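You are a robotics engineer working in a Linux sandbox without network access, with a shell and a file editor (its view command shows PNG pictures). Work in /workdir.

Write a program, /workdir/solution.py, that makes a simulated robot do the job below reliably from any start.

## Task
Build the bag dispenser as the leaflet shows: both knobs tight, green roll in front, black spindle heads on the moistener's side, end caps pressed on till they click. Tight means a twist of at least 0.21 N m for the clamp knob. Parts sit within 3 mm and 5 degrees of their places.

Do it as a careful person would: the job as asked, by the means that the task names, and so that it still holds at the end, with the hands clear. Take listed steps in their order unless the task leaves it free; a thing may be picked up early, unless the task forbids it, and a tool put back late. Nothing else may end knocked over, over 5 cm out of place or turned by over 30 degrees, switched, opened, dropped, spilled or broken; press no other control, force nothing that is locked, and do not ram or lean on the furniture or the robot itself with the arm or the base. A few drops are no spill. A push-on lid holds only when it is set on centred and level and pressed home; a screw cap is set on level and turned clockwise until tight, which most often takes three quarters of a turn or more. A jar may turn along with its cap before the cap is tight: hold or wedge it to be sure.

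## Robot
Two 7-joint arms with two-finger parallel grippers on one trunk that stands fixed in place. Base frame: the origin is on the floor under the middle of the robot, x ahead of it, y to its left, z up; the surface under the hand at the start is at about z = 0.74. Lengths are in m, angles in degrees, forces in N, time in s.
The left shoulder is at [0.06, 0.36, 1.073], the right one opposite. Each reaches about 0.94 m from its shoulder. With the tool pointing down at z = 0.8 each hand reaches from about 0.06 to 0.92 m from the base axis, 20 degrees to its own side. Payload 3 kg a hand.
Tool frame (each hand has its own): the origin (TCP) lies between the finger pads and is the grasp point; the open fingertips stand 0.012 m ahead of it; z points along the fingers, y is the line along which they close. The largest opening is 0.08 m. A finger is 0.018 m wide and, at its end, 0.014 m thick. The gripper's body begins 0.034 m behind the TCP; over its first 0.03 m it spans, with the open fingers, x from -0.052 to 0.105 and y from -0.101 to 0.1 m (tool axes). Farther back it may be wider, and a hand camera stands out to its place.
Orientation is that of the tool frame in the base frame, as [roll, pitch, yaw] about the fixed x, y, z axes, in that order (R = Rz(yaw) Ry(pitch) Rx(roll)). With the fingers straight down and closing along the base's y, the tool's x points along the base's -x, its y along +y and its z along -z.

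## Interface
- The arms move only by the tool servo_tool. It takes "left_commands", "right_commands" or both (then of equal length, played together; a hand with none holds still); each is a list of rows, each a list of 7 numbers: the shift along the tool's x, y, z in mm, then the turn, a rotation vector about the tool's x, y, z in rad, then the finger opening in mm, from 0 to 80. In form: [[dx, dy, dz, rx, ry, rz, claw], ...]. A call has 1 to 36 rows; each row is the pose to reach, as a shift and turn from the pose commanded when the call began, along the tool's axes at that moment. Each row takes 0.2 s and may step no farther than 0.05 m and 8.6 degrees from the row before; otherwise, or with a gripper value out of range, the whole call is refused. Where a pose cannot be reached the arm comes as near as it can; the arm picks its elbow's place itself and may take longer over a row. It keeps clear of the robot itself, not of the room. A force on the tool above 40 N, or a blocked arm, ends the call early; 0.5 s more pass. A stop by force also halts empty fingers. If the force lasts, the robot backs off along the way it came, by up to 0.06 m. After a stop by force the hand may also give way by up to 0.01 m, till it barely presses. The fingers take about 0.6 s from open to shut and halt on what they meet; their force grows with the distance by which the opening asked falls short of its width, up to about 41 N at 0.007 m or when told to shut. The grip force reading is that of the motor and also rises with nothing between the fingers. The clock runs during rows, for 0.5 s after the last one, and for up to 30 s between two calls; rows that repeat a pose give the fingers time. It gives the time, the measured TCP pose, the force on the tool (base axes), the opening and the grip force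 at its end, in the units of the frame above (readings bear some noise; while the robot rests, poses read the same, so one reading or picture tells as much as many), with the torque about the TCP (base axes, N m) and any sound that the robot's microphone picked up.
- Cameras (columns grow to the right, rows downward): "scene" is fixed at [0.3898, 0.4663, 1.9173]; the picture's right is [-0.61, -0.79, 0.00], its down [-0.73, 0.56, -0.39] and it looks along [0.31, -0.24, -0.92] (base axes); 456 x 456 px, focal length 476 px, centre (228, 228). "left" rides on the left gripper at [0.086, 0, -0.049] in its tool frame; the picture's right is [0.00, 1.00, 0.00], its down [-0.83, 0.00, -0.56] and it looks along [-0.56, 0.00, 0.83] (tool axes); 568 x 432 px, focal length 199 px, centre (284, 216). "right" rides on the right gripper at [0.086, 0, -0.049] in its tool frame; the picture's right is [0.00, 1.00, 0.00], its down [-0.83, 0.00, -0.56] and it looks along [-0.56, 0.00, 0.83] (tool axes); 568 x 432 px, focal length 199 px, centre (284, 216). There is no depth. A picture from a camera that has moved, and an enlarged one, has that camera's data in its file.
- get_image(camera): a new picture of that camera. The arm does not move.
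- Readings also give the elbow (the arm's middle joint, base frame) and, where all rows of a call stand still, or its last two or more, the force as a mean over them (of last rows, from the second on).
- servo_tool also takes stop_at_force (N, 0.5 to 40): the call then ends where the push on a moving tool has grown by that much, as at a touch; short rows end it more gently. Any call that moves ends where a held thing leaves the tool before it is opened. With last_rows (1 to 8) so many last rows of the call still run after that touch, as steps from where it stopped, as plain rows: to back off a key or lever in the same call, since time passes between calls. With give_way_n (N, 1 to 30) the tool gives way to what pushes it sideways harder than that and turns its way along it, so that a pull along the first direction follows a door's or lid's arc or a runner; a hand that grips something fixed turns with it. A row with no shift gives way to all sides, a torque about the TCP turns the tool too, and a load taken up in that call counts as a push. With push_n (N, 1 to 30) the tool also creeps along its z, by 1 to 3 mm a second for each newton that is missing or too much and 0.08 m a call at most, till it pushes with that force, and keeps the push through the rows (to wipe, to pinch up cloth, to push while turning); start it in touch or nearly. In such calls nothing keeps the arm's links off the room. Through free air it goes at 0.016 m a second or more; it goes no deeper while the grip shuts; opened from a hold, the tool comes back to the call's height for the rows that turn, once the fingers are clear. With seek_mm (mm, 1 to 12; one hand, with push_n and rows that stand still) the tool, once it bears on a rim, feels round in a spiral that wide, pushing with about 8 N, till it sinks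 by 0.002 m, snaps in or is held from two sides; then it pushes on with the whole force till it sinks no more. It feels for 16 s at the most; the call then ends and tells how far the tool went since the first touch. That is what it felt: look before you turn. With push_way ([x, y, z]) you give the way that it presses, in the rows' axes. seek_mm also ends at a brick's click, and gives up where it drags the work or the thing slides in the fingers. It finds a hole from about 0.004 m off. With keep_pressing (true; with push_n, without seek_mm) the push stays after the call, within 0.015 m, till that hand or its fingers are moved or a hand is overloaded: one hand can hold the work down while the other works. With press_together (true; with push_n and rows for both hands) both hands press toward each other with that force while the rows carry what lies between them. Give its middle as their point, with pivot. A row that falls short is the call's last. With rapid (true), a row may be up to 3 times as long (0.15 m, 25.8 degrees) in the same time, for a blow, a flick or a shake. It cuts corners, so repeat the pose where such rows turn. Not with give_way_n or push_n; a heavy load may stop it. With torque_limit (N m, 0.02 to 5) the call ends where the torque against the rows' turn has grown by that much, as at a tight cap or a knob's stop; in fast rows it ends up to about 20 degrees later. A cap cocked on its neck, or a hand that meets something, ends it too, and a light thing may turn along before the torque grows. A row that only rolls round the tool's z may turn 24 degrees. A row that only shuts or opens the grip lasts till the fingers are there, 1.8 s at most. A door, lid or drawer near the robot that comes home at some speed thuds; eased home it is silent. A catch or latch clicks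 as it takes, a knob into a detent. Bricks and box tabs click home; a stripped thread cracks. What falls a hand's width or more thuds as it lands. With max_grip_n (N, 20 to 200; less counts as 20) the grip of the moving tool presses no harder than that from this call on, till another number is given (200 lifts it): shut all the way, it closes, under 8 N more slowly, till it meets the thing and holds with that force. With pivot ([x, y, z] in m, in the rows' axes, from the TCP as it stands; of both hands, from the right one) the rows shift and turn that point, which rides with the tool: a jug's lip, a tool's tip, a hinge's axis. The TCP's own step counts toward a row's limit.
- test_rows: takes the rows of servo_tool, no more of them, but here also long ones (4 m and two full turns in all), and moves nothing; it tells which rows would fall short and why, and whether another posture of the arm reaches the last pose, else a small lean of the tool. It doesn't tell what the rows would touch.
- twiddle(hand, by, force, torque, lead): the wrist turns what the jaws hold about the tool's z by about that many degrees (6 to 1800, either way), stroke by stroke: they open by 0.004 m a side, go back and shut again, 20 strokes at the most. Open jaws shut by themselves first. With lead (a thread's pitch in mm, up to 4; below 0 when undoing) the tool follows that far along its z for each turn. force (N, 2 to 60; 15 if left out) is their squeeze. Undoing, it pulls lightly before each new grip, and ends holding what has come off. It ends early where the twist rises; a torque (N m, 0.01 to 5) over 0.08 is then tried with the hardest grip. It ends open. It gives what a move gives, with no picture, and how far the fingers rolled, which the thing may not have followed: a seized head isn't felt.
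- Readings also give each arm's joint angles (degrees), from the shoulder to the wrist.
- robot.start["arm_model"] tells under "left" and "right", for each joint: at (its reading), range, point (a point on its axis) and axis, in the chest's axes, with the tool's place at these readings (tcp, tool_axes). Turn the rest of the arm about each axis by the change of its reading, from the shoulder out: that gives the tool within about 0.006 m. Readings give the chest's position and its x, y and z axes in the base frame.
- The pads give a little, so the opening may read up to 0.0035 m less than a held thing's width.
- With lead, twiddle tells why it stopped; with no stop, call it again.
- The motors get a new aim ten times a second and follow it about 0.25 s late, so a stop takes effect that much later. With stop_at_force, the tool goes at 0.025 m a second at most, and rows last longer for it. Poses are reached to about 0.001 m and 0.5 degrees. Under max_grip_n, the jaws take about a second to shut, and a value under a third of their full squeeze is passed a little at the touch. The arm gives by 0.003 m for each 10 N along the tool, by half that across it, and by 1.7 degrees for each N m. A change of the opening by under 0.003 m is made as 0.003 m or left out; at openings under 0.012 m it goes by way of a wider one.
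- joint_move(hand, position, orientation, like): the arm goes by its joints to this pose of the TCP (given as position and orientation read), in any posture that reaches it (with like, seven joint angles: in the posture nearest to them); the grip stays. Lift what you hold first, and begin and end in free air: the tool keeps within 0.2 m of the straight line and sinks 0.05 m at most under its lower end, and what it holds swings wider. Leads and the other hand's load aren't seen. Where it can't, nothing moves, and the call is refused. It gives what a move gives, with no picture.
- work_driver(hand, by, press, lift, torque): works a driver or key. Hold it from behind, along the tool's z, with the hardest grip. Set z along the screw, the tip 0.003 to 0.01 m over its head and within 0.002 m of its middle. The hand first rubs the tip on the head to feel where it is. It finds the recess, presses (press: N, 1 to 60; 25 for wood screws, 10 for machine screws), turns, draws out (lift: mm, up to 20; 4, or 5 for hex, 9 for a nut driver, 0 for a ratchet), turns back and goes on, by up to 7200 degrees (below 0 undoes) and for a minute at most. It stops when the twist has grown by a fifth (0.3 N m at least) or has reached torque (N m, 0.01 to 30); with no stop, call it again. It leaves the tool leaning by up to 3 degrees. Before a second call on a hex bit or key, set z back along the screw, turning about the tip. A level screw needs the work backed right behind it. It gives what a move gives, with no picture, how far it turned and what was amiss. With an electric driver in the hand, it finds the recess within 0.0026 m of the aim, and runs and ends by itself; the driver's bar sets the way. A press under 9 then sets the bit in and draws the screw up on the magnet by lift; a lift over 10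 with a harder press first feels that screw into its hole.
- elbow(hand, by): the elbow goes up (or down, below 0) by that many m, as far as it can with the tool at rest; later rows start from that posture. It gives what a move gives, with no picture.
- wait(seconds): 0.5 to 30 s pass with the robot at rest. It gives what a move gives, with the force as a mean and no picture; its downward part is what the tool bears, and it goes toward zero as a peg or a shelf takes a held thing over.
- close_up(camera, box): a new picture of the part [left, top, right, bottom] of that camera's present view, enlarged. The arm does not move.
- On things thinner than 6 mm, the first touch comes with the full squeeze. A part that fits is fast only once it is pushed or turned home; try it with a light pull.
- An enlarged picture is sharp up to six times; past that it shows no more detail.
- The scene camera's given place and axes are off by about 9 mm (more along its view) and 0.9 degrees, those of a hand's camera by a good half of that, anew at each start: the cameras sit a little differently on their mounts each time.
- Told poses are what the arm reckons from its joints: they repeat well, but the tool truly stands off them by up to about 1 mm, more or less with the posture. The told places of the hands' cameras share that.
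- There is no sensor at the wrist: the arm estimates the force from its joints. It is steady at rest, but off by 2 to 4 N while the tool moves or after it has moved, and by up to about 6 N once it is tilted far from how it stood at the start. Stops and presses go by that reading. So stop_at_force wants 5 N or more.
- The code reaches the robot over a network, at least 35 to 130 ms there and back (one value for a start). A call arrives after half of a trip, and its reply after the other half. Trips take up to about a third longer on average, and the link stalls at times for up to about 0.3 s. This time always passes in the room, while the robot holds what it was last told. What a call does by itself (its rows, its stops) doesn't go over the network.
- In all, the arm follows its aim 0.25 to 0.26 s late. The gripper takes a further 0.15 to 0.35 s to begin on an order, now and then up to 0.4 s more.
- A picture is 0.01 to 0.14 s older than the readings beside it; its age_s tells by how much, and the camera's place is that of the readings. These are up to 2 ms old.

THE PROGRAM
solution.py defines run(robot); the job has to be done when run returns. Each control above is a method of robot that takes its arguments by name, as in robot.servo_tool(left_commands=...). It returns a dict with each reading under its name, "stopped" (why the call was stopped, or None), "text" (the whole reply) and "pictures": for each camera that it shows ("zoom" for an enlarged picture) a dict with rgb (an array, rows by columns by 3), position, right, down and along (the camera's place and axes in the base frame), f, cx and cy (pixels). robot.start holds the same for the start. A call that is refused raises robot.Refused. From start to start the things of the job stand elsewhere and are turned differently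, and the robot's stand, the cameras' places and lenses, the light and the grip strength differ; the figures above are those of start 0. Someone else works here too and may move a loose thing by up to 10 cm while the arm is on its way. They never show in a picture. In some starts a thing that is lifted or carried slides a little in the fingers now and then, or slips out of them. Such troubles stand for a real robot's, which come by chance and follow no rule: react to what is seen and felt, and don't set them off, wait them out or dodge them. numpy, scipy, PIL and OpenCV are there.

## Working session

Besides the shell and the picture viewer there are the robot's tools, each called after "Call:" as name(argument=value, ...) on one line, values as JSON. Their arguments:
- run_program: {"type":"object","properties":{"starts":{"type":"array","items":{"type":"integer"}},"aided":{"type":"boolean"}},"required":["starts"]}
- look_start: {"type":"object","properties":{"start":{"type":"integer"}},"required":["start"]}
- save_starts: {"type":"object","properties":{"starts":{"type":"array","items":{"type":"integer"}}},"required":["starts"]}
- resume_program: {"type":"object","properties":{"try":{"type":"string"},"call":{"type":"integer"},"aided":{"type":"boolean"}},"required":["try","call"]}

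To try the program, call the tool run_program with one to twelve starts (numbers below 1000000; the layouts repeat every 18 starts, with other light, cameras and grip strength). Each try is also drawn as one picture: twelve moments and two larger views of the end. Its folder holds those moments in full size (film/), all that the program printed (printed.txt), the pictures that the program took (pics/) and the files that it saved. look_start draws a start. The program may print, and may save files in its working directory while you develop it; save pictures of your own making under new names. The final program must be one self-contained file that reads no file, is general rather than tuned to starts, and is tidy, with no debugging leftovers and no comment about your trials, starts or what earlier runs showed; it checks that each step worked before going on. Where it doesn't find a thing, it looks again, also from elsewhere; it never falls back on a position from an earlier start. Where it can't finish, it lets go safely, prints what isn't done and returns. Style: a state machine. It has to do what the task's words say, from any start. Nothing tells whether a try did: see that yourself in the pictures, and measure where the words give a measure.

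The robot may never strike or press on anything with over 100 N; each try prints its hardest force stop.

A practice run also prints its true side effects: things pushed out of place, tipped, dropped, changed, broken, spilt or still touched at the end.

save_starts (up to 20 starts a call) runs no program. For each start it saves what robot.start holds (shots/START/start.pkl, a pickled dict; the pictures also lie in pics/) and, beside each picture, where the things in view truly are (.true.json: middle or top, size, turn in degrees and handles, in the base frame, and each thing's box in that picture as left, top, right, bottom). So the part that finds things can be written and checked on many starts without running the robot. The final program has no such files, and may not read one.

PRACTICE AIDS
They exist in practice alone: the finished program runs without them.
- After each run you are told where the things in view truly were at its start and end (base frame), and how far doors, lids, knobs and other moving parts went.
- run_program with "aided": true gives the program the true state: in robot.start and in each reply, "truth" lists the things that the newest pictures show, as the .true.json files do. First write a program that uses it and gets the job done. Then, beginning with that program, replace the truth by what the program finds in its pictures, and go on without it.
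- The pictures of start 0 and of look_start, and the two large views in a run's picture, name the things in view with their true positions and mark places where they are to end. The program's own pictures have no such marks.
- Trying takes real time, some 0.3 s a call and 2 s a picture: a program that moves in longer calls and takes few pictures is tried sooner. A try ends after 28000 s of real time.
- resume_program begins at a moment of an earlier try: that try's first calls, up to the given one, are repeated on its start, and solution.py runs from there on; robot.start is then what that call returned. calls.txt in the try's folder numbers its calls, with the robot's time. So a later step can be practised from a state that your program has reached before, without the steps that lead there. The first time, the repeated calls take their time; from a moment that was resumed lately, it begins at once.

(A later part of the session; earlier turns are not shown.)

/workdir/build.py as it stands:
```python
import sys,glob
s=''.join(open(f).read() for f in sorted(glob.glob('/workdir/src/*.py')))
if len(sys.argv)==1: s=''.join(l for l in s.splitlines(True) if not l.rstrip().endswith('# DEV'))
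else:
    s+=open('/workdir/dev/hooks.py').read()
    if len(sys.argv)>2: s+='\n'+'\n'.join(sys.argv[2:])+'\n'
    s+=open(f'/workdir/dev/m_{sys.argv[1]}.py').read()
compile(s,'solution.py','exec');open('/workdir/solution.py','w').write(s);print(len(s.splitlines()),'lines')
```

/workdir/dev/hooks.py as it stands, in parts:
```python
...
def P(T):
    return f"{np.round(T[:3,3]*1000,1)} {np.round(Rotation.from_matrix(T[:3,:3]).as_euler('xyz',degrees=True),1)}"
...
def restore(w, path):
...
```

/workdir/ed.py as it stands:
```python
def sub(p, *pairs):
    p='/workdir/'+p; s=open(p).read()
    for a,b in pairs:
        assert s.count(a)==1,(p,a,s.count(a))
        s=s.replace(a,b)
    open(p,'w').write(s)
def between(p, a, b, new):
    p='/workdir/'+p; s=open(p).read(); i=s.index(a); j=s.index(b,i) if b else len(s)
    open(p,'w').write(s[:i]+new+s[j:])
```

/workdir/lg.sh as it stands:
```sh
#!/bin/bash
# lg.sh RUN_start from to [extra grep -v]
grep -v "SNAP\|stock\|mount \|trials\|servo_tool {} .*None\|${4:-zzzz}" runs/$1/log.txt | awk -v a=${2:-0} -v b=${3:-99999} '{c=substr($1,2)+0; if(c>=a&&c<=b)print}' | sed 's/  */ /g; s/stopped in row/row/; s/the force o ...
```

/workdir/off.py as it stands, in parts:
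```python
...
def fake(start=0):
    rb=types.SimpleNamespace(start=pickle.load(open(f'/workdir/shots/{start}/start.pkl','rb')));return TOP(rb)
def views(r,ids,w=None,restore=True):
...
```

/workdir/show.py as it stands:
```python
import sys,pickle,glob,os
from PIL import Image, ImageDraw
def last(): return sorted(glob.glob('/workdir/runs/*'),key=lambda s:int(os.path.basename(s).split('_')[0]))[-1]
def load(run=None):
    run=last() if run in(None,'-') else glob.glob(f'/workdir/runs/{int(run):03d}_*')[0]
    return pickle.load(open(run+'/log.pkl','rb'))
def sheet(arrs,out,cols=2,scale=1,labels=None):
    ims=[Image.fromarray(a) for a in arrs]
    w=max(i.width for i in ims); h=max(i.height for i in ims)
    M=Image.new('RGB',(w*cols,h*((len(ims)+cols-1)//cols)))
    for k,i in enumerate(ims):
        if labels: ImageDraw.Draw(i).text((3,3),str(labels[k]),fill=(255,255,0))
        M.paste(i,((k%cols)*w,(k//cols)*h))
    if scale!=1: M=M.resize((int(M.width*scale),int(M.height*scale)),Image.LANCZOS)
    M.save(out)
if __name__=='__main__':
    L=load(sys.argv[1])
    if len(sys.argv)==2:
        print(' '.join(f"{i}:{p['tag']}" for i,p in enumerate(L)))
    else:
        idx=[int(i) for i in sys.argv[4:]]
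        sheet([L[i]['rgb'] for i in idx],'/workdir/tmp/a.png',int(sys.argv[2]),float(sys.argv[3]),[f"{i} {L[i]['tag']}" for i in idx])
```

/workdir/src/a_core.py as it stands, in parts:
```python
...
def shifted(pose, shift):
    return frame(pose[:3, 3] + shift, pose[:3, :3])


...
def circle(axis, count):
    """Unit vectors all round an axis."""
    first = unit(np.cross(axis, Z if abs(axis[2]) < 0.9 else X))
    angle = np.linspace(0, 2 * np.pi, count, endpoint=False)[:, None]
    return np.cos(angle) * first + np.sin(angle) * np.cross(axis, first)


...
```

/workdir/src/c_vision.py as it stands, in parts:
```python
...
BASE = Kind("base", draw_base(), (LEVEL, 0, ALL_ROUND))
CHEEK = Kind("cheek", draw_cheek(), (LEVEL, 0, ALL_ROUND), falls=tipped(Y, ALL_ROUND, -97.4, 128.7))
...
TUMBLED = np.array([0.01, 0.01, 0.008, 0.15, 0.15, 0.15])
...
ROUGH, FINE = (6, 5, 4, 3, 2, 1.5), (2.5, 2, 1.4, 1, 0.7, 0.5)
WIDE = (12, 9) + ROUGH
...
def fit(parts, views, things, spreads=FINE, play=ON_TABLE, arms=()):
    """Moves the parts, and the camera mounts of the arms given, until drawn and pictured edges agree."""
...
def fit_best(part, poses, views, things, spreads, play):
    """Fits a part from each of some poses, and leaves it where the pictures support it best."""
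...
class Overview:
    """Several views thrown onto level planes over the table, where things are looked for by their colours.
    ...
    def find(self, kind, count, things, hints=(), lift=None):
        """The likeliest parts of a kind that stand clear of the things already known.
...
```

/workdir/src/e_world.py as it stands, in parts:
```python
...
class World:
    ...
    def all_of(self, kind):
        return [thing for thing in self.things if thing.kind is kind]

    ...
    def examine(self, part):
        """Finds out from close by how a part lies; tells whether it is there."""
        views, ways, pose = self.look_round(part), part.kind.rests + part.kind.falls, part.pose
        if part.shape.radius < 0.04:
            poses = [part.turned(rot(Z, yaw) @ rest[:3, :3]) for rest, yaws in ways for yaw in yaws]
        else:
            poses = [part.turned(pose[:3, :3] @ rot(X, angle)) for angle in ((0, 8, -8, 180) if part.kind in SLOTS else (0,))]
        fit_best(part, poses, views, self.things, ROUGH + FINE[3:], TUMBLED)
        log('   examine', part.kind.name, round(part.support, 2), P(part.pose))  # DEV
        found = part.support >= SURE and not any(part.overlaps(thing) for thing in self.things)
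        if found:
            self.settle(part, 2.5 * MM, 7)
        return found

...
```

```bash
cd /workdir && for s in 126 127 130; do echo == $s; grep -a -B4 "TROUBLE" runs/061_start$s/log.txt | grep -av "SNAP\|trials" | sed 's/  */ /g; s/\[ /[/g' | cut -c1-190; grep -a "examine" runs/061_start$s/log.txt | cut -c1-150; done
```

```text
== 126
[379 942s v102] STATE ROLLS
[379 942s v102] take red roll left [712.8 409.6 770.6] [-164.7 11.6 109.2] [695.5 109.4 802.7] [180. 12. 89.4]
[381 945s v103] measure left red roll 0.07 [0. 0. 0.] [0. 0. 0.]
[381 945s v103] TROUBLE ROLLS the red roll is not where it was thought to be
[407 1012s v114]    examine red roll 0.63 [737.7 456.6 767.3] [ 0.   0.1 62.1]
== 127
[553 1297s v148] STATE ROLLS
[553 1297s v148] take red roll left [656.9 519.5 770.8] [180. 12. 80.] [692.6 89.5 802.6] [180. 12.1 87.5]
[555 1301s v149] measure left red roll 0.11 [0. 0. 0.] [0. 0. 0.]
[555 1301s v149] TROUBLE ROLLS the red roll is not where it was thought to be
--
[583 1380s v161] measure left red roll 0.49 [-0.12 0.12 0. ] [0. 0. -0.69]
[584 1384s v161] left servo_tool {'stop_at_force': 15} [618.9 564.3 771. ] [179.9 11.9 109.8] F [0. 0.3 2.6] M [0.06 0.21 0.16] w 66.0 0.1 | None {}
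[589 1389s v162] measure left red roll held 0.65 [0.24 -0.55 1.49] [-0. -0.04 0.62]
[589 1389s v162] SLIP red roll stopped in row 12 (left hand): the held thing left the tool; the commanded pose is now the measured one 0.0056 [637. 468.2 872.7] [-0.2 -0.2 107.2]
[589 1389s v162] TROUBLE ROLLS the red roll has slipped in the fingers
--
[617 1471s v174] measure left red roll 0.47 [-0.85 0.43 0. ] [0. 0. -0.73]
[618 1474s v174] left servo_tool {'stop_at_force': 15} [621.9 511.1 771.4] [180. 12.4 106.7] F [-0.6 0.2 1.3] M [-0.02 0.14 0.14] w 65.6 0.2 | None {}
[624 1480s v175] measure left red roll held 0.65 [0.94 -0.46 1.31] [-0. -0.04 0.51]
[624 1480s v175] SLIP red roll stopped in row 6 (left hand): the held thing left the tool; the commanded pose is now the measured one 0.0412 [627.1 492.5 866.6] [-0.2 -0.1 107.2]
[624 1480s v175] TROUBLE ROLLS the red roll has slipped in the fingers
[581 1373s v160]    examine red roll 0.55 [626.4 546.  766.7] [ -0.    0.2 111. ]
[615 1464s v173]    examine red roll 0.45 [626.8 492.9 766.5] [ -0.    0.7 107.4]
[650 1555s v186]    examine red roll 0.41 [626.4 492.4 766.8] [  0.    0.5 105.8]
== 130
[567 1283s v147] cap True 0.35196974853972385
[567 1283s v147] take end cap left [715.1 501.4 756.5] [180. -12. -89.3] [627.1 302. 756.5] [180. -12. 87.2]
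[571 1300s v148] measure left end cap 0.0 [0. 0. 0.] [0. 0. 0.]
[571 1300s v148] TROUBLE CAPS the end cap is not where it was thought to be
[597 1375s v159]    examine end cap 0.82 [692.8 551.7 752.2] [  0.    0.2 -96.8]
```

```bash
cd /workdir && grep -a -B4 "TROUBLE\|limit at 40" runs/061_start129/log.txt | grep -av "SNAP\|trials\|stock\|mount" | sed 's/  */ /g; s/\[ /[/g' | cut -c1-200; grep -a "examine\|reclaim" runs/061_start129/log.txt | cut -c1-150
```

```text
[83 200s v23] haul 3 (1, 0) left 270 0.0 [-19.2 8.3 15.6] 7.4 [588.6 168.7 769.9] [-180. -0.3 65.1]
[85 204s v23] missed [-0.2 4.83 3.4 ] [0. 0. 0.] chest axes: [[1.0, 0.0, 0.0], [0.0, 1.0, 0.0001], [0.0, -0.0001, 1.0]]
[87 205s v24] measure left base 0.86 [-3.65 1.38 0. ] [0. 0. 0.62]
[89 207s v25] measure left base 0.81 [-0.22 0.27 0. ] [0. 0. 0.01]
[92 214s v25] left servo_tool {} [636.5 147.2 767.6] [-179.9 0. 65.1] F [1.5 -1.9 1.1] M [0.04 -0.29 -0.13] w 7.4 24.5 | stopped in row 15 (left hand): the force on the tool passed its limit at 40 N (
[92 214s v25] haul 6 (1, 0) left 270 0.0 [1.5 -1.9 1.1] 7.4 [636.5 147.2 767.6] [-179.9 0. 65.1]
[94 216s v25] TROUBLE BASE the base is not where it was thought to be
--
[248 513s v66] measure left cheek 0.73 [-0.07 -0.25 -0. ] [0. 0. -0.09]
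[249 517s v66] left servo_tool {'stop_at_force': 15} [921.2 334. 814.7] [149.2 -10.5 88.2] F [0.1 -0.6 1.6] M [-0.01 -0.05 0.09] w 33.5 0.1 | None {'stops so far': '1, the hardest at 40 N'}
[255 525s v67] measure left cheek held 0.82 [-0.31 2.24 -2.81] [0.65 0.06 0.04]
[255 525s v67] SLIP cheek stopped in row 34 (left hand): the held thing left the tool; the commanded pose is now the measured one 0.0 [673.8 132.9 793.7] [-0. -0.3 89.6]
[255 525s v67] TROUBLE CHEEKS the cheek has slipped in the fingers
--
[295 661s v84] TROUBLE SURVEY not found: cheek
--
[326 760s v98] TROUBLE SURVEY not found: cheek
--
[886 1983s v258] measure left tongue bar 0.74 [-1.65 0.9 0. ] [0. 0. -0.15]
[887 1987s v258] left servo_tool {'stop_at_force': 15} [785.5 439.9 775.4] [180. -0.1 89.7] F [-1.2 -0.7 0.9] M [0.33 -0.18 0.2 ] w 33.1 0.1 | None {'stops so far': '1, the hardest at 40 N'}
[888 1989s v258] SLIP tongue bar stopped in row 5 (left hand): the held thing left the tool; the commanded pose is now the measured one 0.0 [785.3 439.9 782.9] [-0.2 -0.3 -90.3]
[888 1989s v258] TROUBLE PLATES the tongue bar has slipped in the fingers
[281 613s v78]    examine cheek 0.2 [674.8 129.9 769. ] [179.  -75.4 -84.5]
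[288 637s v81]    examine cheek 0.12 [663.1  85.2 849.2] [-178.5   52.8 -166.9]
[295 661s v84]    examine cheek 0.13 [640.4  50.4 834.1] [164.2 -86.3  15.8]
[319 736s v95]    examine cheek 0.1 [647.6 109.7 769.3] [-162.6  -82.4  -13.9]
[326 760s v98]    examine cheek 0.11 [659.   51.1 789.3] [  0.8  -0.7 143.9]
[351 838s v109]    examine cheek 0.79 [675.2 119.4 762.1] [179.  -82.1 -84.4]
[358 856s v112]    examine end cap 0.88 [633.7 453.  751.3] [ -0.3   0.2 -83.1]
[914 2066s v269]    examine tongue bar 0.66 [785.8 439.3 748.3] [ -0.6  -0.4 -90.2]
```

```bash
cd /workdir && W=190 ./lg.sh 061_start129 60 125 "trials" | tail -32; grep -a "stock base" runs/061_start129/log.txt | head -2 | cut -c1-140; python3 off.py 61.129 3 0.75 23 24 25 75 76 77; cat src/g_base.py | sed -n 95,190p
```

```text
[61 160s v18] measure left base 0.69 [-1.41 1.27 -0. ] [0. 0. 0.23]
[63 162s v19] measure left base 0.51 [-0.31 0.01 0. ] [0. 0. 0.05]
[66 170s v19] haul 2 (0, -1) left 0 0.0 [-8.6 1.7 -0.1] 7.4 [509.8 207.7 768.6] [180. -0.2 154.9]
[69 173s v20] measure left base 0.67 [-0.58 1.15 0. ] [0. 0. 0.29]
[71 177s v21] measure left base 0.73 [0.59 1.28 -0. ] [0. 0. -0.19]
[74 185s v21] haul 3 (1, 0) left 270 0.0 [-21.2 7.9 15.4] 7.4 [547.7 186.9 770.5] [-179.7 0.2 64.7]
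[76 189s v21] missed [0.54 4.86 4.88] [-0.1 -0. -0. ] chest axes: [[1.0, 0.0, -0.0001], [0.0, 1.0, 0.0], [0.0001, 0.0, 1.0]]
[78 190s v22] measure left base 0.87 [-2.31 1.12 -0. ] [0. 0. 0.32]
[80 192s v23] measure left base 0.86 [-0.94 0.16 0. ] [0. 0. 0.09]
[83 200s v23] haul 3 (1, 0) left 270 0.0 [-19.2 8.3 15.6] 7.4 [588.6 168.7 769.9] [-180. -0.3 65.1]
[85 204s v23] missed [-0.2 4.83 3.4 ] [0. 0. 0.] chest axes: [[1.0, 0.0, 0.0], [0.0, 1.0, 0.0001], [0.0, -0.0001, 1.0]]
[87 205s v24] measure left base 0.86 [-3.65 1.38 0. ] [0. 0. 0.62]
[89 207s v25] measure left base 0.81 [-0.22 0.27 0. ] [0. 0. 0.01]
[92 214s v25] left servo_tool {} [636.5 147.2 767.6] [-179.9 0. 65.1] F [1.5 -1.9 1.1] M [0.04 -0.29 -0.13] w 7.4 24.5 | row 15 (left hand): the force on the tool passed its limit at 40 N (t
[92 214s v25] haul 6 (1, 0) left 270 0.0 [1.5 -1.9 1.1] 7.4 [636.5 147.2 767.6] [-179.9 0. 65.1]
[94 216s v25] TROUBLE BASE the base is not where it was thought to be
[94 216s v25] STATE RECOVER
[97 225s v25] STATE SURVEY
[114 259s v33] STATE BASE
[114 259s v33] route 46 [] [740.8 99.6 740. ] [0. 0. -24.7]
[116 274s v34] measure left base 0.86 [-0.13 -0.59 0. ] [0. 0. 0.17]
[119 280s v34] haul 3 (1, 0) left 270 0.0 [-14.2 8. 6.9] 7.4 [674.9 130.1 767. ] [-179.7 -0.2 65.1]
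[122 283s v35] measure left base 0.88 [-3.05 -0.46 0. ] [0. 0. 0.51]
[124 287s v36] measure left base 0.83 [0.67 -0.63 0. ] [0. 0. -0.17]
[19 40s v8]     stock base [769.2  58.2 754. ] [769.2  58.2 740. ] [ 0.   0.  54.9] 0.63
[114 259s v33]     stock base [740.8  99.6 754. ] [740.8  99.6 740. ] [  0.    0.  -24.7] 0.65
                    total = (cost + (0.022 if step.move[1] else 0.015) * tightness + 0.12 * (movable < margins[1])
                             + 0.4 * (step.stud != last.stud) + 0.08 * (step.move != last.move))
                    heapq.heappush(queue, (total + 0.008 * self.askew(step), next(order), total, steps + (step,), False))
        raise Trouble("there is no way to turn the base toward the robot")

    def swept(self, steps):
        """The room that the base and the hand on its stud take up along some steps."""
        return [(shape, self.pose(step) @ drawn(x * step.stud, 0, 0)) for step in steps for shape, x in ((BASE.shape, 0), (ELBOW_ROOM, STUD))]

    def in_the_way(self, steps):
        base = self.world.base
        return [thing for thing in self.world.things if thing is not base and thing.kind not in FIXTURES
                and min(clearance(base.shape, self.pose(step), thing.shape, thing.pose) for step in steps)
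                < min(0.006, clearance(base.shape, base.pose, thing.shape, thing.pose) - 3 * MM)]


class Hauler(Handler):
    stud = 0

    def stud_tool(self, pose, stud, angle, height=26):
        """The tool on a stud of the base, turned by an angle against the base."""
        return posture(apply(pose, np.array([stud * STUD, 0, height]) * MM), heading(pose[:3, 0]) + angle)

    def steps_followed(self, arm, angle, route, leg):
        """The leading steps through which one grip on a stud can go."""
        tool = self.stud_tool(self.base.pose, leg[0].stud, angle)
        if arm.strain(tool) > 1 or self.room(arm, tool, 0.024, [self.base]) < 0.006:
            return []
        for count, step in enumerate(leg):
            before, tool = tool, self.stud_tool(route.pose(step), step.stud, angle)
            if (arm.strain(tool) > 1 or abs(arm.turn_of(tool) - arm.turn_of(before)) > 90
                    or self.room(arm, tool, 0.024, [self.base]) < 0.006):
                return leg[:count]
        return leg

    def haul(self, route, steps):
        """Takes a stud and leads the base through a run of like steps; gives the number of steps done.

        The stud creeps out along the pads, so the fingers close as nearly as they can along the way it goes.
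        """
        stud, move = steps[0].stud, steps[0].move
        run = list(itertools.takewhile(lambda step: (step.stud, step.move) == (stud, move), steps[:7]))
        insets = [route.inset(step) for step in run]
        climbs = min(insets) < 0.025 and insets[-1] >= insets[0]
        options = []
        for arm, angle in itertools.product(self.arms, range(0, 360, 15)):
            skew = abs(wrap(angle - 90 * move[0], 180))
            leg = self.steps_followed(arm, angle, route, run[:3] if climbs or skew > 15 else run)
            distance, turn = gap(arm.pose, self.stud_tool(self.base.pose, stud, angle))
            if leg:
                options.append((skew / 20 + distance * 4 + turn / 100 - len(leg), skew, arm, angle, leg))
        if not options:
            tool = self.stud_tool(self.base.pose, stud, 0)
            self.set_aside(min(self.loose(CHEEK), key=lambda cheek: gap(cheek.pose, tool)[0]), route.swept(steps))
            return 0
        _, skew, arm, angle, leg = min(options, key=lambda option: option[0])
        self.visit(arm, shifted(self.stud_tool(self.base.pose, stud, angle), 0.04 * Z), 24)
        if not self.measure(arm, self.base):
            raise Lost(self.base)
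        tool = self.stud_tool(self.base.pose, stud, angle)
        arm.move(tool, step=0.015)
        arm.set_claw(0)
        if not 0.004 < arm.opening < 0.011:
            raise Lost(self.base)
        tools = [tool] + [self.stud_tool(route.pose(step), stud, angle) for step in leg]
        tools[-1] = shifted(tools[-1], 1.5 * MM * unit(tools[-1][:3, 3] - tools[-2][:3, 3]))
        corners = [tool] + [shifted(corner, (0.011 if climbs else 0.007) * Z) for corner in tools] + [tools[-1]]
        pace = 0.004 if climbs or skew > 15 else 0.01
        reply = arm.play([pose for a, b in zip(corners, corners[1:]) for pose in arm.between(a, b, pace)], tool)
        log('   haul', len(leg), move, arm.name, angle, skew, arm.force, round(arm.opening*1000,1), P(arm.pose))  # DEV
        self.base.pose = route.pose(leg[-1])
        arm.set_claw(24)
        arm.move(shifted(arm.pose, 0.04 * Z), step=0.015)
        if reply["stopped"] or not self.measure(arm, self.base, WIDE):
            raise Lost(self.base)
        return len(leg)

    def square_base(self):
        """Follows a route for as long as the base keeps to it; tells whether the base is in place."""
        route = Route(self)
        steps = route.plan(self.stud)
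        if not steps:
            return True
        blockers = route.in_the_way(steps)
        log('route', len(steps), [b.kind.name for b in blockers], P(self.base.pose))  # DEV
        if blockers:
            self.set_aside(blockers[0], route.swept(steps))
        while steps and not blockers:
            count = self.haul(route, steps)
            if not count:
                break
            distance, askew = gap(self.base.pose, route.pose(steps[count - 1]))
            self.stud, steps = steps[0].stud, steps[count:]
            if distance > 0.007 or askew > 2.5:
                break
        return False
```

View /workdir/tmp/a.png

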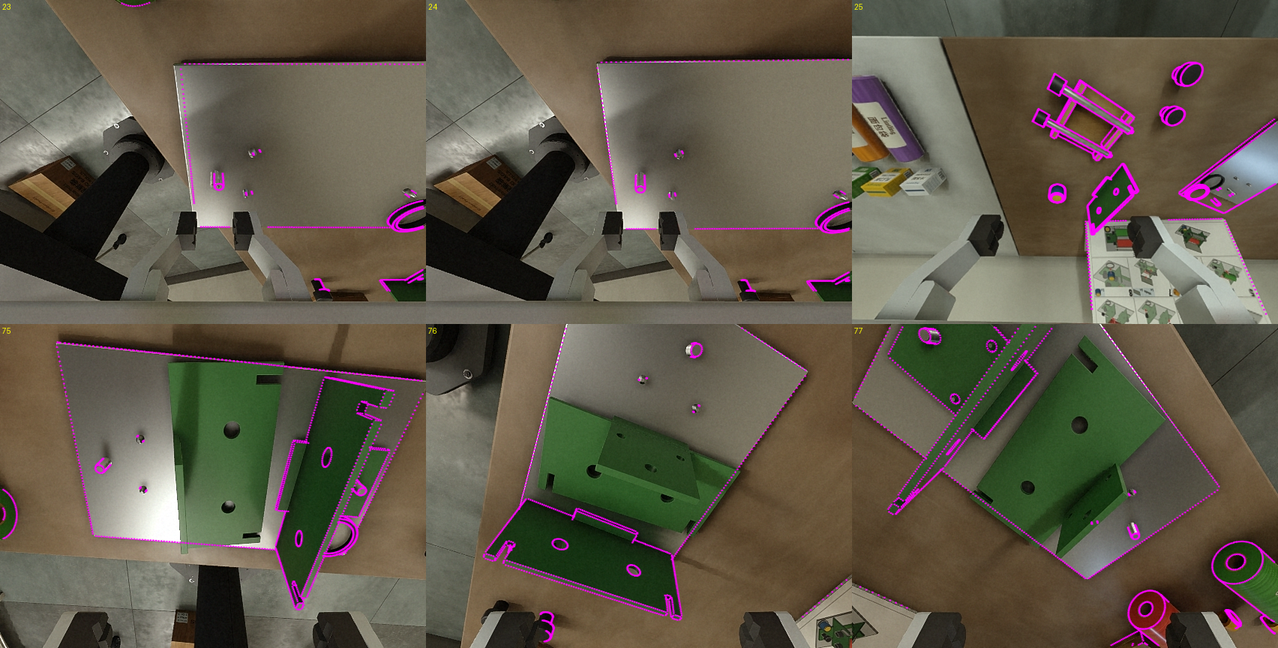

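```bash
cd /workdir && ls runs/061_start129/s | sort -n | awk '$1+0>250 && $1+0<330' | tr '\n' ' '; cat > t22.py <<'EOF'
from off import *
import time
w=fake(129%18); restore(w,'/workdir/runs/061_start129/s/258.pkl' if os.path.exists('/workdir/runs/061_start129/s/258.pkl') else sorted(glob.glob('/workdir/runs/061_start129/s/25*.pkl'))[-1])
_,vs=views('61.129',range(67,75),w,restore=False)
w2,close=views('61.129',range(75,78))
w.things=w2.things; w.base=w.all_of(BASE)[0]
ov=Overview(vs,w.top,list(w.things))
for lift in (0,0.02):
  for g in ov.find(CHEEK,2,w.things,[],lift):
    print(lift,'guess',P(g.pose),round(g.support,2)); p0=g.pose
    for name,sp in (('rough',ROUGH+FINE[3:]),('wide',WIDE+FINE[3:]),('2x',ROUGH+ROUGH+FINE[3:])):
        g.pose=p0; fit([g],close,w.things,sp,TUMBLED); print('  ',name,P(g.pose),round(g.support,2))
        g.pose=p0; fit([g],close+vs,w.things,sp,TUMBLED); print('  ',name,'all',P(g.pose),round(g.support,2))
    g.pose=p0
    for d in circle(Z,4):
        g.pose=shifted(p0,0.012*d); fit([g],close,w.things,WIDE+FINE[3:],TUMBLED); print('   ring',P(g.pose),round(g.support,2))
EOF
python3 t22.py 2>&1 | sed 's/  */ /g'
```

```text
255.pkl 258.pkl 295.pkl 296.pkl 326.pkl 328.pkl 0.02 guess [675.5 134.7 771.5] [173.3 -77.5 -79.7] 0.29
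 rough [674.8 129.9 769. ] [179. -75.4 -84.5] 0.2
 rough all [675.5 121.2 762.3] [179.6 -80.8 -85. ] 0.5
 wide [675.4 119.5 761.7] [179.1 -82.1 -84.4] 0.8
 wide all [675.4 119.5 761.8] [179. -82.1 -84.2] 0.77
 2x [675.4 119.5 761.7] [179.1 -82.1 -84.4] 0.8
 2x all [675.4 119.5 761.8] [179. -82.1 -84.2] 0.77
 ring [673.5 146.4 763.1] [-176.1 -83.9 -89.6] 0.14
 ring [675.4 119.5 761.7] [179.2 -82.1 -84.4] 0.8
 ring [675.4 119.5 761.7] [179.1 -82.1 -84.4] 0.8
 ring [675.4 119.5 761.7] [179.1 -82.1 -84.4] 0.8
```

```bash
cd /workdir && PYTHONPATH=.:$PYTHONPATH python3 - <<'EOF'
from ed import *
sub('src/e_world.py',('fit_best(part, poses, views, self.things, ROUGH + FINE[3:], TUMBLED)','fit_best(part, poses, views, self.things, ROUGH[:4] + ROUGH + FINE[3:], TUMBLED)'))
EOF
cat dev/m_slip.py; python3 build.py slip CHANCE=0.8 "ONLY=['notice plate','tongue bar','moistener']"
```

```text
# drops parts on purpose (by opening the gripper) while they are carried, to practise recovery
DROP = dict(rng=None, left={}, count=collections.Counter())
CHANCE = globals().get('CHANCE', 0.5); ONLY = globals().get('ONLY')
_grasp = Handler.grasp
def grasp(self, part, arm, grip, tool):
    _grasp(self, part, arm, grip, tool); rng = DROP['rng']
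    ok = (not ONLY or part.kind.name in ONLY) and DROP['count'][part.kind.name] < 1 and self.step is not State.BASE
    DROP['left'][arm.name] = rng.uniform(0.04, 0.36) if ok and rng.random() < CHANCE else 9e9
Handler.grasp = grasp
_call2 = Arm.call
def call(self, control, **k):
    rows = k.get(self.name + '_commands')
    if control == 'servo_tool' and len(k) == 1 and rows and self.load and not self.claw:
        way = np.cumsum(np.linalg.norm(np.diff([[0, 0, 0]] + [r[:3] for r in rows], axis=0), axis=1)) * MM
        left = DROP['left'].get(self.name, 9e9); DROP['left'][self.name] = left - way[-1]
        if way[-1] > left:
            n = int(np.argmax(way > left)); part = self.load; DROP['count'][part.kind.name] += 1; DROP['left'][self.name] = 9e9
            rows = [r[:6] + [min(80, self.opening / MM + 7) if i >= n - 1 else 0] for i, r in enumerate(rows[:n + 3])]
            self.claw = 1; _call2(self, control, **{self.name + '_commands': rows})
            _call2(self, control, **{self.name + '_commands': [[0, 0, 0, 0, 0, 0, rows[-1][6]]] * 2})
            log('DROP', part.kind.name, P(part.pose)); self.claw = 0
            return _call2(self, control, **{self.name + '_commands': [[0] * 7] * 3})
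    return _call2(self, control, **k)
Arm.call = call
def run(robot):
    DROP['rng'] = np.random.default_rng(int(np.asarray(robot.start['pictures']['scene']['rgb']).sum()))
    Job(robot).run()
2482 lines
```

Call:
run_program(starts=[132,133,134,135])

```text
start 132: the program ran to its end; ended at 1791 s after 794 calls; force stops 0; side effects: none; picture: runs/062_start132/film.png
truly, at the start (base frame, m): dispenser base middle [0.697, 0.053, 0.754], turned -121.0 degrees; dispenser cheek middle [0.867, -0.202, 0.782], turned -114.0 degrees; dispenser cheek middle [0.951, 0.232, 0.782], turned -87.0 degrees; green produce roll middle [0.637, 0.306, 0.765], turned -168.0 degrees; roll spindle middle [0.623, -0.385, 0.766], turned 172.0 degrees; red produce roll middle [0.724, 0.293, 0.765], turned 180.0 degrees; roll spindle middle [0.682, -0.396, 0.766], turned 172.0 degrees; tongue bar middle [0.829, 0.416, 0.771], turned -115.0 degrees; notice plate middle [0.879, 0.392, 0.785], turned -115.0 degrees; finger moistener middle [0.852, -0.39, 0.756], turned -60.0 degrees; clamp knob middle [0.72, -0.153, 0.755], turned -61.0 degrees; clamp knob middle [0.644, -0.214, 0.755], turned -81.0 degrees; end cap middle [0.621, 0.427, 0.751], turned -178.0 degrees; end cap middle [0.687, 0.439, 0.751], turned -147.0 degrees; spindle rest middle [0.655, -0.379, 0.754], turned -101.0 degrees; plate block middle [0.854, 0.404, 0.75], turned -115.0 degrees
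truly, at the end (base frame, m): dispenser base middle [0.663, 0.055, 0.754], turned -89.0 degrees; dispenser cheek middle [0.665, -0.036, 0.79], turned -90.0 degrees; dispenser cheek middle [0.661, 0.146, 0.79], turned 90.0 degrees; green produce roll middle [0.627, 0.053, 0.792], turned 2.0 degrees; roll spindle middle [0.699, 0.052, 0.795], turned 1.0 degrees; red produce roll middle [0.699, 0.055, 0.792], turned 2.0 degrees; roll spindle middle [0.627, 0.052, 0.795], turned -178.0 degrees; tongue bar middle [0.591, 0.055, 0.828], turned 92.0 degrees; notice plate middle [0.735, 0.055, 0.842], turned -88.0 degrees; finger moistener middle [0.604, -0.062, 0.764], turned -15.0 degrees; clamp knob middle [0.665, -0.06, 0.768], turned -63.0 degrees; clamp knob middle [0.66, 0.17, 0.768], turned -128.0 degrees; end cap middle [0.625, 0.131, 0.795], turned -179.0 degrees; end cap middle [0.697, 0.131, 0.795], turned -179.0 degrees; spindle rest middle [0.655, -0.379, 0.754], turned -101.0 degrees; bread bag roll middle [0.674, -0.737, 0.762], turned 0.0 degrees
While trying to set the notice plate and the tongue bar in their notches: the notice plate has slipped in the fingers.
While trying to set the notice plate and the tongue bar in their notches: the tongue bar has slipped in the fingers.
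While trying to put the moistener in its ring: the moistener has slipped in the fingers.
The dispenser is built.

start 133: the program ran to its end; ended at 581 s after 172 calls; force stops 0; side effects: none; picture: runs/062_start133/film.png
truly, at the start (base frame, m): dispenser base middle [0.731, 0.119, 0.754], turned -99.0 degrees; dispenser cheek middle [0.877, -0.107, 0.782], turned 89.0 degrees; dispenser cheek middle [0.967, 0.295, 0.782], turned -22.0 degrees; green produce roll middle [0.636, 0.418, 0.765], turned 166.0 degrees; roll spindle middle [0.653, -0.325, 0.766], turned -169.0 degrees; red produce roll middle [0.717, 0.428, 0.765], turned 179.0 degrees; roll spindle middle [0.712, -0.316, 0.766], turned -169.0 degrees; tongue bar middle [0.837, 0.518, 0.771], turned -118.0 degrees; notice plate middle [0.886, 0.491, 0.785], turned -118.0 degrees; finger moistener middle [0.819, -0.279, 0.756], turned 111.0 degrees; clamp knob middle [0.636, -0.134, 0.755], turned -101.0 degrees; clamp knob middle [0.723, -0.137, 0.755], turned -73.0 degrees; end cap middle [0.722, 0.574, 0.751], turned 158.0 degrees; end cap middle [0.595, 0.508, 0.751], turned 159.0 degrees; spindle rest middle [0.681, -0.308, 0.754], turned -82.0 degrees
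truly, at the end (base frame, m): dispenser base middle [0.705, 0.121, 0.754], turned -88.0 degrees; dispenser cheek middle [0.877, -0.107, 0.782], turned 89.0 degrees; dispenser cheek middle [1.008, 0.281, 0.782], turned -40.0 degrees; green produce roll middle [0.636, 0.418, 0.765], turned 166.0 degrees; roll spindle middle [0.653, -0.325, 0.766], turned -169.0 degrees; red produce roll middle [0.717, 0.428, 0.765], turned 179.0 degrees; roll spindle middle [0.712, -0.316, 0.766], turned -169.0 degrees; tongue bar middle [0.837, 0.518, 0.771], turned -118.0 degrees; notice plate middle [0.886, 0.491, 0.785], turned -118.0 degrees; finger moistener middle [0.819, -0.279, 0.756], turned 111.0 degrees; clamp knob middle [0.636, -0.134, 0.755], turned -101.0 degrees; clamp knob middle [0.723, -0.137, 0.755], turned -73.0 degrees; end cap middle [0.722, 0.574, 0.751], turned 158.0 degrees; bread bag roll middle [0.674, -0.637, 0.762], turned 0.0 degrees; snack bag roll middle [0.674, -0.712, 0.762], turned 0.0 degrees; freezer sticker box middle [0.809, -0.633, 0.77], turned -87.0 degrees
While trying to set the cheeks on the base: the cheek has slipped in the fingers.
While trying to set the cheeks on the base: there is no place to which a hand can bring the cheek.
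While trying to set the cheeks on the base: there is no place to which a hand can bring the cheek.
While trying to set the cheeks on the base: there is no place to which a hand can bring the cheek.
While trying to set the cheeks on the base: there is no place to which a hand can bring the cheek.
While trying to set the cheeks on the base: there is no place to which a hand can bring the cheek.
While trying to set the cheeks on the base: there is no place to which a hand can bring the cheek.
While trying to set the cheeks on the base: there is no place to which a hand can bring the cheek.
Not done: set the cheeks on the base; screw both knobs tight; hang the rolls on their spindles; press the end caps on; set the notice plate and the tongue bar in their notches; put the moistener in its ring; check the finished dispenser.

start 134: the program ran to its end; ended at 1983 s after 904 calls; force stops 1, the hardest at 40 N; side effects: none; picture: runs/062_start134/film.png
truly, at the start (base frame, m): dispenser base middle [0.781, 0.031, 0.754], turned 161.0 degrees; dispenser cheek middle [0.842, -0.168, 0.782], turned -93.0 degrees; dispenser cheek middle [0.957, 0.261, 0.782], turned 62.0 degrees; green produce roll middle [0.622, 0.36, 0.765], turned 153.0 degrees; roll spindle middle [0.65, -0.358, 0.766], turned -174.0 degrees; red produce roll middle [0.742, 0.249, 0.765], turned 180.0 degrees; roll spindle middle [0.71, -0.354, 0.766], turned -174.0 degrees; tongue bar middle [0.897, 0.455, 0.771], turned -76.0 degrees; notice plate middle [0.951, 0.469, 0.785], turned -76.0 degrees; finger moistener middle [0.807, -0.332, 0.756], turned 44.0 degrees; clamp knob middle [0.609, -0.183, 0.755], turned -84.0 degrees; clamp knob middle [0.684, -0.194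, 0.755], turned -71.0 degrees; end cap middle [0.717, 0.53, 0.751], turned 157.0 degrees; end cap middle [0.82, 0.492, 0.751], turned 149.0 degrees; spindle rest middle [0.679, -0.344, 0.754], turned -86.0 degrees
truly, at the end (base frame, m): dispenser base middle [0.655, 0.041, 0.754], turned -89.0 degrees; dispenser cheek middle [0.656, -0.05, 0.79], turned -90.0 degrees; dispenser cheek middle [0.653, 0.132, 0.79], turned 90.0 degrees; green produce roll middle [0.618, 0.041, 0.792], turned 0.0 degrees; roll spindle middle [0.619, 0.039, 0.795], turned -178.0 degrees; red produce roll middle [0.691, 0.042, 0.792], turned -179.0 degrees; tongue bar middle [0.582, 0.042, 0.828], turned -89.0 degrees; notice plate middle [0.727, 0.041, 0.842], turned -89.0 degrees; finger moistener middle [0.596, -0.075, 0.764], turned 61.0 degrees; clamp knob middle [0.653, 0.156, 0.768], turned -114.0 degrees; clamp knob middle [0.657, -0.074, 0.768], turned -71.0 degrees; end cap middle [0.689, 0.118, 0.795], turned 2.0 degrees; end cap middle [0.617, 0.118, 0.795], turned 4.0 degrees; bread bag roll middle [0.674, -0.687, 0.762], turned 0.0 degrees; spindle rest middle [0.679, -0.344, 0.754], turned -86.0 degrees; snack bag roll middle [0.674, -0.762, 0.762], turned 0.0 degrees
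While trying to turn the base toward the robot: the base is not where it was thought to be.
While trying to turn the base toward the robot: the base is not where it was thought to be.
While trying to set the cheeks on the base: the cheek is not where it was thought to be.
While trying to set the notice plate and the tongue bar in their notches: the notice plate has slipped in the fingers.
While trying to set the notice plate and the tongue bar in their notches: the tongue bar has slipped in the fingers.
The dispenser is built.

start 135: the program ran to its end; ended at 2131 s after 1017 calls; force stops 0; side effects: none; picture: runs/062_start135/film.png
truly, at the start (base frame, m): dispenser base middle [0.792, 0.141, 0.754], turned 142.0 degrees; dispenser cheek middle [0.91, -0.177, 0.782], turned 3.0 degrees; dispenser cheek middle [0.894, 0.367, 0.782], turned 83.0 degrees; green produce roll middle [0.621, 0.4, 0.765], turned 149.0 degrees; roll spindle middle [0.668, -0.221, 0.766], turned -166.0 degrees; red produce roll middle [0.734, 0.428, 0.765], turned 155.0 degrees; roll spindle middle [0.727, -0.209, 0.766], turned -166.0 degrees; tongue bar middle [0.885, 0.55, 0.771], turned -117.0 degrees; notice plate middle [0.935, 0.524, 0.785], turned -117.0 degrees; finger moistener middle [0.802, -0.09, 0.756], turned 35.0 degrees; clamp knob middle [0.595, -0.087, 0.755], turned 54.0 degrees; clamp knob middle [0.659, -0.071, 0.755], turned -90.0 degrees; end cap middle [0.744, 0.528, 0.751], turned 155.0 degrees; end cap middle [0.678, 0.591, 0.751], turned 144.0 degrees; spindle rest middle [0.695, -0.203, 0.754], turned -78.0 degrees
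truly, at the end (base frame, m): dispenser base middle [0.683, 0.126, 0.754], turned -92.0 degrees; dispenser cheek middle [0.68, 0.035, 0.79], turned -93.0 degrees; dispenser cheek middle [0.687, 0.217, 0.79], turned 87.0 degrees; green produce roll middle [0.647, 0.128, 0.792], turned 179.0 degrees; roll spindle middle [0.647, 0.125, 0.795], turned 178.0 degrees; red produce roll middle [0.72, 0.126, 0.792], turned -2.0 degrees; roll spindle middle [0.719, 0.122, 0.795], turned 179.0 degrees; tongue bar middle [0.612, 0.13, 0.828], turned -92.0 degrees; notice plate middle [0.755, 0.122, 0.842], turned -92.0 degrees; finger moistener middle [0.618, 0.013, 0.764], turned 29.0 degrees; clamp knob middle [0.688, 0.241, 0.768], turned 44.0 degrees; clamp knob middle [0.679, 0.011, 0.768], turned -116.0 degrees; end cap middle [0.722, 0.201, 0.795], turned -2.0 degrees; end cap middle [0.65, 0.204, 0.795], turned 177.0 degrees; bread bag roll middle [0.674, -0.587, 0.762], turned 0.0 degrees; snack bag roll middle [0.674, -0.662, 0.762], turned 0.0 degrees
While trying to set the notice plate and the tongue bar in their notches: the notice plate has slipped in the fingers.
While trying to set the notice plate and the tongue bar in their notches: the tongue bar has slipped in the fingers.
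While trying to set the notice plate and the tongue bar in their notches: the tongue bar does not go into its place.
While trying to put the moistener in its ring: the moistener has slipped in the fingers.
The dispenser is built.
```

```bash
cd /workdir && W=210 ./lg.sh 062_start133 0 130 "trials" | tail -16; echo; grep -a -B3 "TROUBLE BASE" runs/062_start134/log.txt | grep -av "SNAP\|trials\|stock\|mount" | sed 's/  */ /g; s/\[ /[/g' | cut -c1-200; grep -a "haul\|route" runs/062_start134/log.txt | sed 's/  */ /g; s/\[ /[/g' | cut -c1-120
```

```text
[63 198s v23] STATE SURVEY
[80 234s v31] STATE BASE
[80 234s v31] STATE CHEEKS
[80 234s v31] TROUBLE CHEEKS there is no place to which a hand can bring the cheek
[80 234s v31] STATE RECOVER
[81 261s v31] STATE SURVEY
[98 296s v39] STATE BASE
[98 296s v39] STATE CHEEKS
[98 296s v39] TROUBLE CHEEKS there is no place to which a hand can bring the cheek
[98 296s v39] STATE RECOVER
[99 324s v39] STATE SURVEY
[116 359s v47] STATE BASE
[116 359s v47] STATE CHEEKS
[116 359s v47] TROUBLE CHEEKS there is no place to which a hand can bring the cheek
[116 359s v47] STATE RECOVER
[117 387s v47] STATE SURVEY

[42 114s v13] haul 6 (0, 1) left 0 0.0 [-4.2 5.1 2. ] 7.5 [478. -1.1 768.2] [179.9 -0.1 10.4]
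[45 118s v14] measure left base 0.85 [-0.49 -0.35 0. ] [0. 0. 2.41]
[47 122s v15] measure left base 0.28 [0. 0. 0.] [0. 0. 0.]
[47 122s v15] TROUBLE BASE the base is not where it was thought to be
--
[94 222s v30] measure right base 0.31 [-0.15 0.01 0. ] [0. 0. -0.12]
[97 231s v30] right servo_tool {} [539.2 -117.3 780. ] [-180. 0.1 -138.4] F [1.2 -1.3 1.2] M [0.2 0.16 0.06] w 9.6 1.0 | stopped in row 26 (right hand): the force on the tool passed its limit at 40 N 
[97 231s v30] haul 3 (0, 1) right 180 0.0 [1.2 -1.3 1.2] 9.6 [539.2 -117.3 780. ] [-180. 0.1 -138.4]
[99 234s v30] TROUBLE BASE the base is not where it was thought to be
[19 40s v8] route 58 [] [780.2 32.7 740. ] [0. 0. 160.7]
[24 82s v9] haul 7 (1, 0) left 90 0.0 [7.6 -3.4 10.5] 7.5 [575.8 104.8 773. ] [179.4 -0.2 70.3]
[33 97s v11] haul 6 (1, 0) left 90 0.0 [6. -1.2 11.9] 7.2 [489.7 134.9 772.8] [179.3 0.3 71. ]
[42 114s v13] haul 6 (0, 1) left 0 0.0 [-4.2 5.1 2. ] 7.5 [478. -1.1 768.2] [179.9 -0.1 10.4]
[67 165s v23] route 22 ['knob'] [589.9 23.1 740. ] [0. 0. -167.3]
[84 204s v27] route 22 [] [589.9 23.1 740. ] [0. 0. -167.3]
[89 217s v28] haul 3 (0, 1) right 180 0.0 [-6.1 -2.9 3.5] 7.5 [501.2 -68. 768. ] [-179.8 0. -152.4]
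[97 231s v30] haul 3 (0, 1) right 180 0.0 [1.2 -1.3 1.2] 9.6 [539.2 -117.3 780. ] [-180. 0.1 -138.4]
[119 276s v38] route 20 [] [622.3 -39.4 740. ] [0. 0. -139.5]
[124 302s v39] haul 1 (0, -1) left 0 0.0 [-4.5 0. -1.7] 7.5 [519.1 -95.7 766.8] [-179.9 0. 35.6]
[132 317s v41] haul 3 (-1, 0) left 90 0.0 [-8.9 -0.9 0.9] 7.5 [556.9 -71.8 768.2] [-179.9 0. 125.4]
[140 331s v43] haul 3 (-1, 0) left 90 0.0 [-10.2 0.5 -0.5] 7.5 [591.4 -45.7 768. ] [-179.9 -0.2 125.5]
[148 348s v45] haul 3 (0, 1) left 0 0.0 [-3.8 1.3 -0.7] 7.5 [641.2 -95.3 767.9] [180. 0.2 50.5]
[156 358s v47] haul 1 (0, 1) left 0 0.0 [-7.1 4.3 -2.5] 7.5 [659.8 -108.3 766.2] [-179.9 0.2 55.4]
[164 369s v49] haul 1 (0, 1) left 0 0.0 [-4.8 0.2 -0.6] 7.5 [768.7 94.8 767.4] [-179.9 0. 60.3]
[172 382s v51] haul 2 (-1, 0) left 270 0.0 [-13.3 -9.5 2.5] 7.5 [781.2 115.8 767.1] [179.8 0. -29.8]
[181 399s v53] haul 6 (0, 1) left 0 0.0 [-0.1 3.5 -9. ] 7.5 [653. 155.6 768.1] [-179.9 0.1 90.2]
```

```bash
cd /workdir && W=210 ./lg.sh 062_start133 38 64 "trials" | head -24; grep -a "stock cheek" runs/062_start133/log.txt | head -4 | sed 's/  */ /g' | cut -c1-140; python3 off.py 62.134 3 0.75 13 14 29 && cp tmp/a.png tmp/b.png; grep -a "take cheek" runs/062_start133/log.txt | cut -c1-20
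```

```text
[39 111s v12] STATE SURVEY
[62 181s v23] examine cheek 0.55 [986.1 300.8 740.9] [0. 0. -39.6]
[62 181s v23] STATE BASE
[62 181s v23] STATE CHEEKS
[62 181s v23] TROUBLE CHEEKS there is no place to which a hand can bring the cheek
[62 181s v23] STATE RECOVER
[63 198s v23] STATE SURVEY
[19 43s v8] stock cheek [ 876.8 -106.5 782.5] [ 876.6 -135. 740. ] [ 0. 0. 89.6] 0.74
[19 43s v8] stock cheek [967.3 296.1 782.5] [941. 306.9 740. ] [ 0. 0. -22.4] 0.68
[62 181s v23] stock cheek [ 876.7 -106.4 782.5] [ 876.4 -134.9 740. ] [ 0. 0. 89.4] 0.71
[62 181s v23] stock cheek [1008. 282.6 782.5] [986.1 300.7 740. ] [ 0. 0. -39.6] 0.55
[27 84s v10] take ch
```

View /workdir/tmp/b.png

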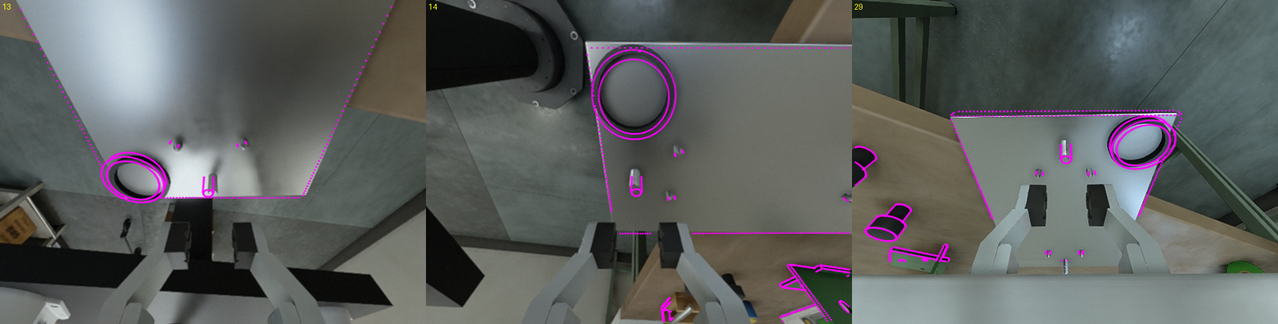

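```bash
cd /workdir && W=230 ./lg.sh 062_start133 20 39 "trials" | head -24; python3 off.py 62.133 3 0.75 10 11 20 21 22; for r in runs/05[5-9]_* runs/06*; do grep -aH "SLIP cheek" $r/log.txt | sed 's/stopped in//; s/the held thing.*one//; s/  */ /g' | cut -c6-150; done
```

```text
[21 74s v9] measure left base 0.57 [-0.71 0.18 0. ] [0. 0. -0.03]
[24 80s v9] haul 2 (0, 1) left 0 0.0 [0.6 2. -5.5] 7.4 [702.1 237.6 766.6] [179.9 0.1 91.4]
[27 84s v10] measure left base 0.59 [1.13 -1.29 -0. ] [0. 0. 0.35]
[27 84s v10] STATE BASE
[27 84s v10] STATE CHEEKS
[27 84s v10] take cheek left [941. 306.9 815. ] [149.4 -10.4 73.7] [706.2 57.6 823. ] [180. -12. 1.6]
[29 88s v11] measure left cheek 0.8 [-0.61 -0.04 0. ] [0. 0. -0.08]
[30 92s v11] left servo_tool {'stop_at_force': 15} [940.6 307. 814.7] [149.6 -10.4 73.7] F [-0.7 1.9 -0.9] M [-0.28 -0.02 -0.22] w 33.5 0.0 | None {}
[36 100s v12] measure left cheek held 0.71 [-0.39 1.11 -1.28] [1.13 0.12 -0.13]
[36 100s v12] SLIP cheek row 6 (left hand): the held thing left the tool; the commanded pose is now the measured one 0.0 [942.4 263.5 793.8] [4.5 -25.9 -31.7]
[36 100s v12] TROUBLE CHEEKS the cheek has slipped in the fingers
[36 100s v12] STATE RECOVER
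[39 111s v12] STATE SURVEY
061_start129/log.txt:[255 525s v67] SLIP cheek row 34 (left hand): 0.0 [673.8 132.9 793.7] [-0. -0.3 89.6]
062_start133/log.txt:[36 100s v12] SLIP cheek row 6 (left hand): 0.0 [942.4 263.5 793.8] [ 4.5 -25.9 -31.7]
```

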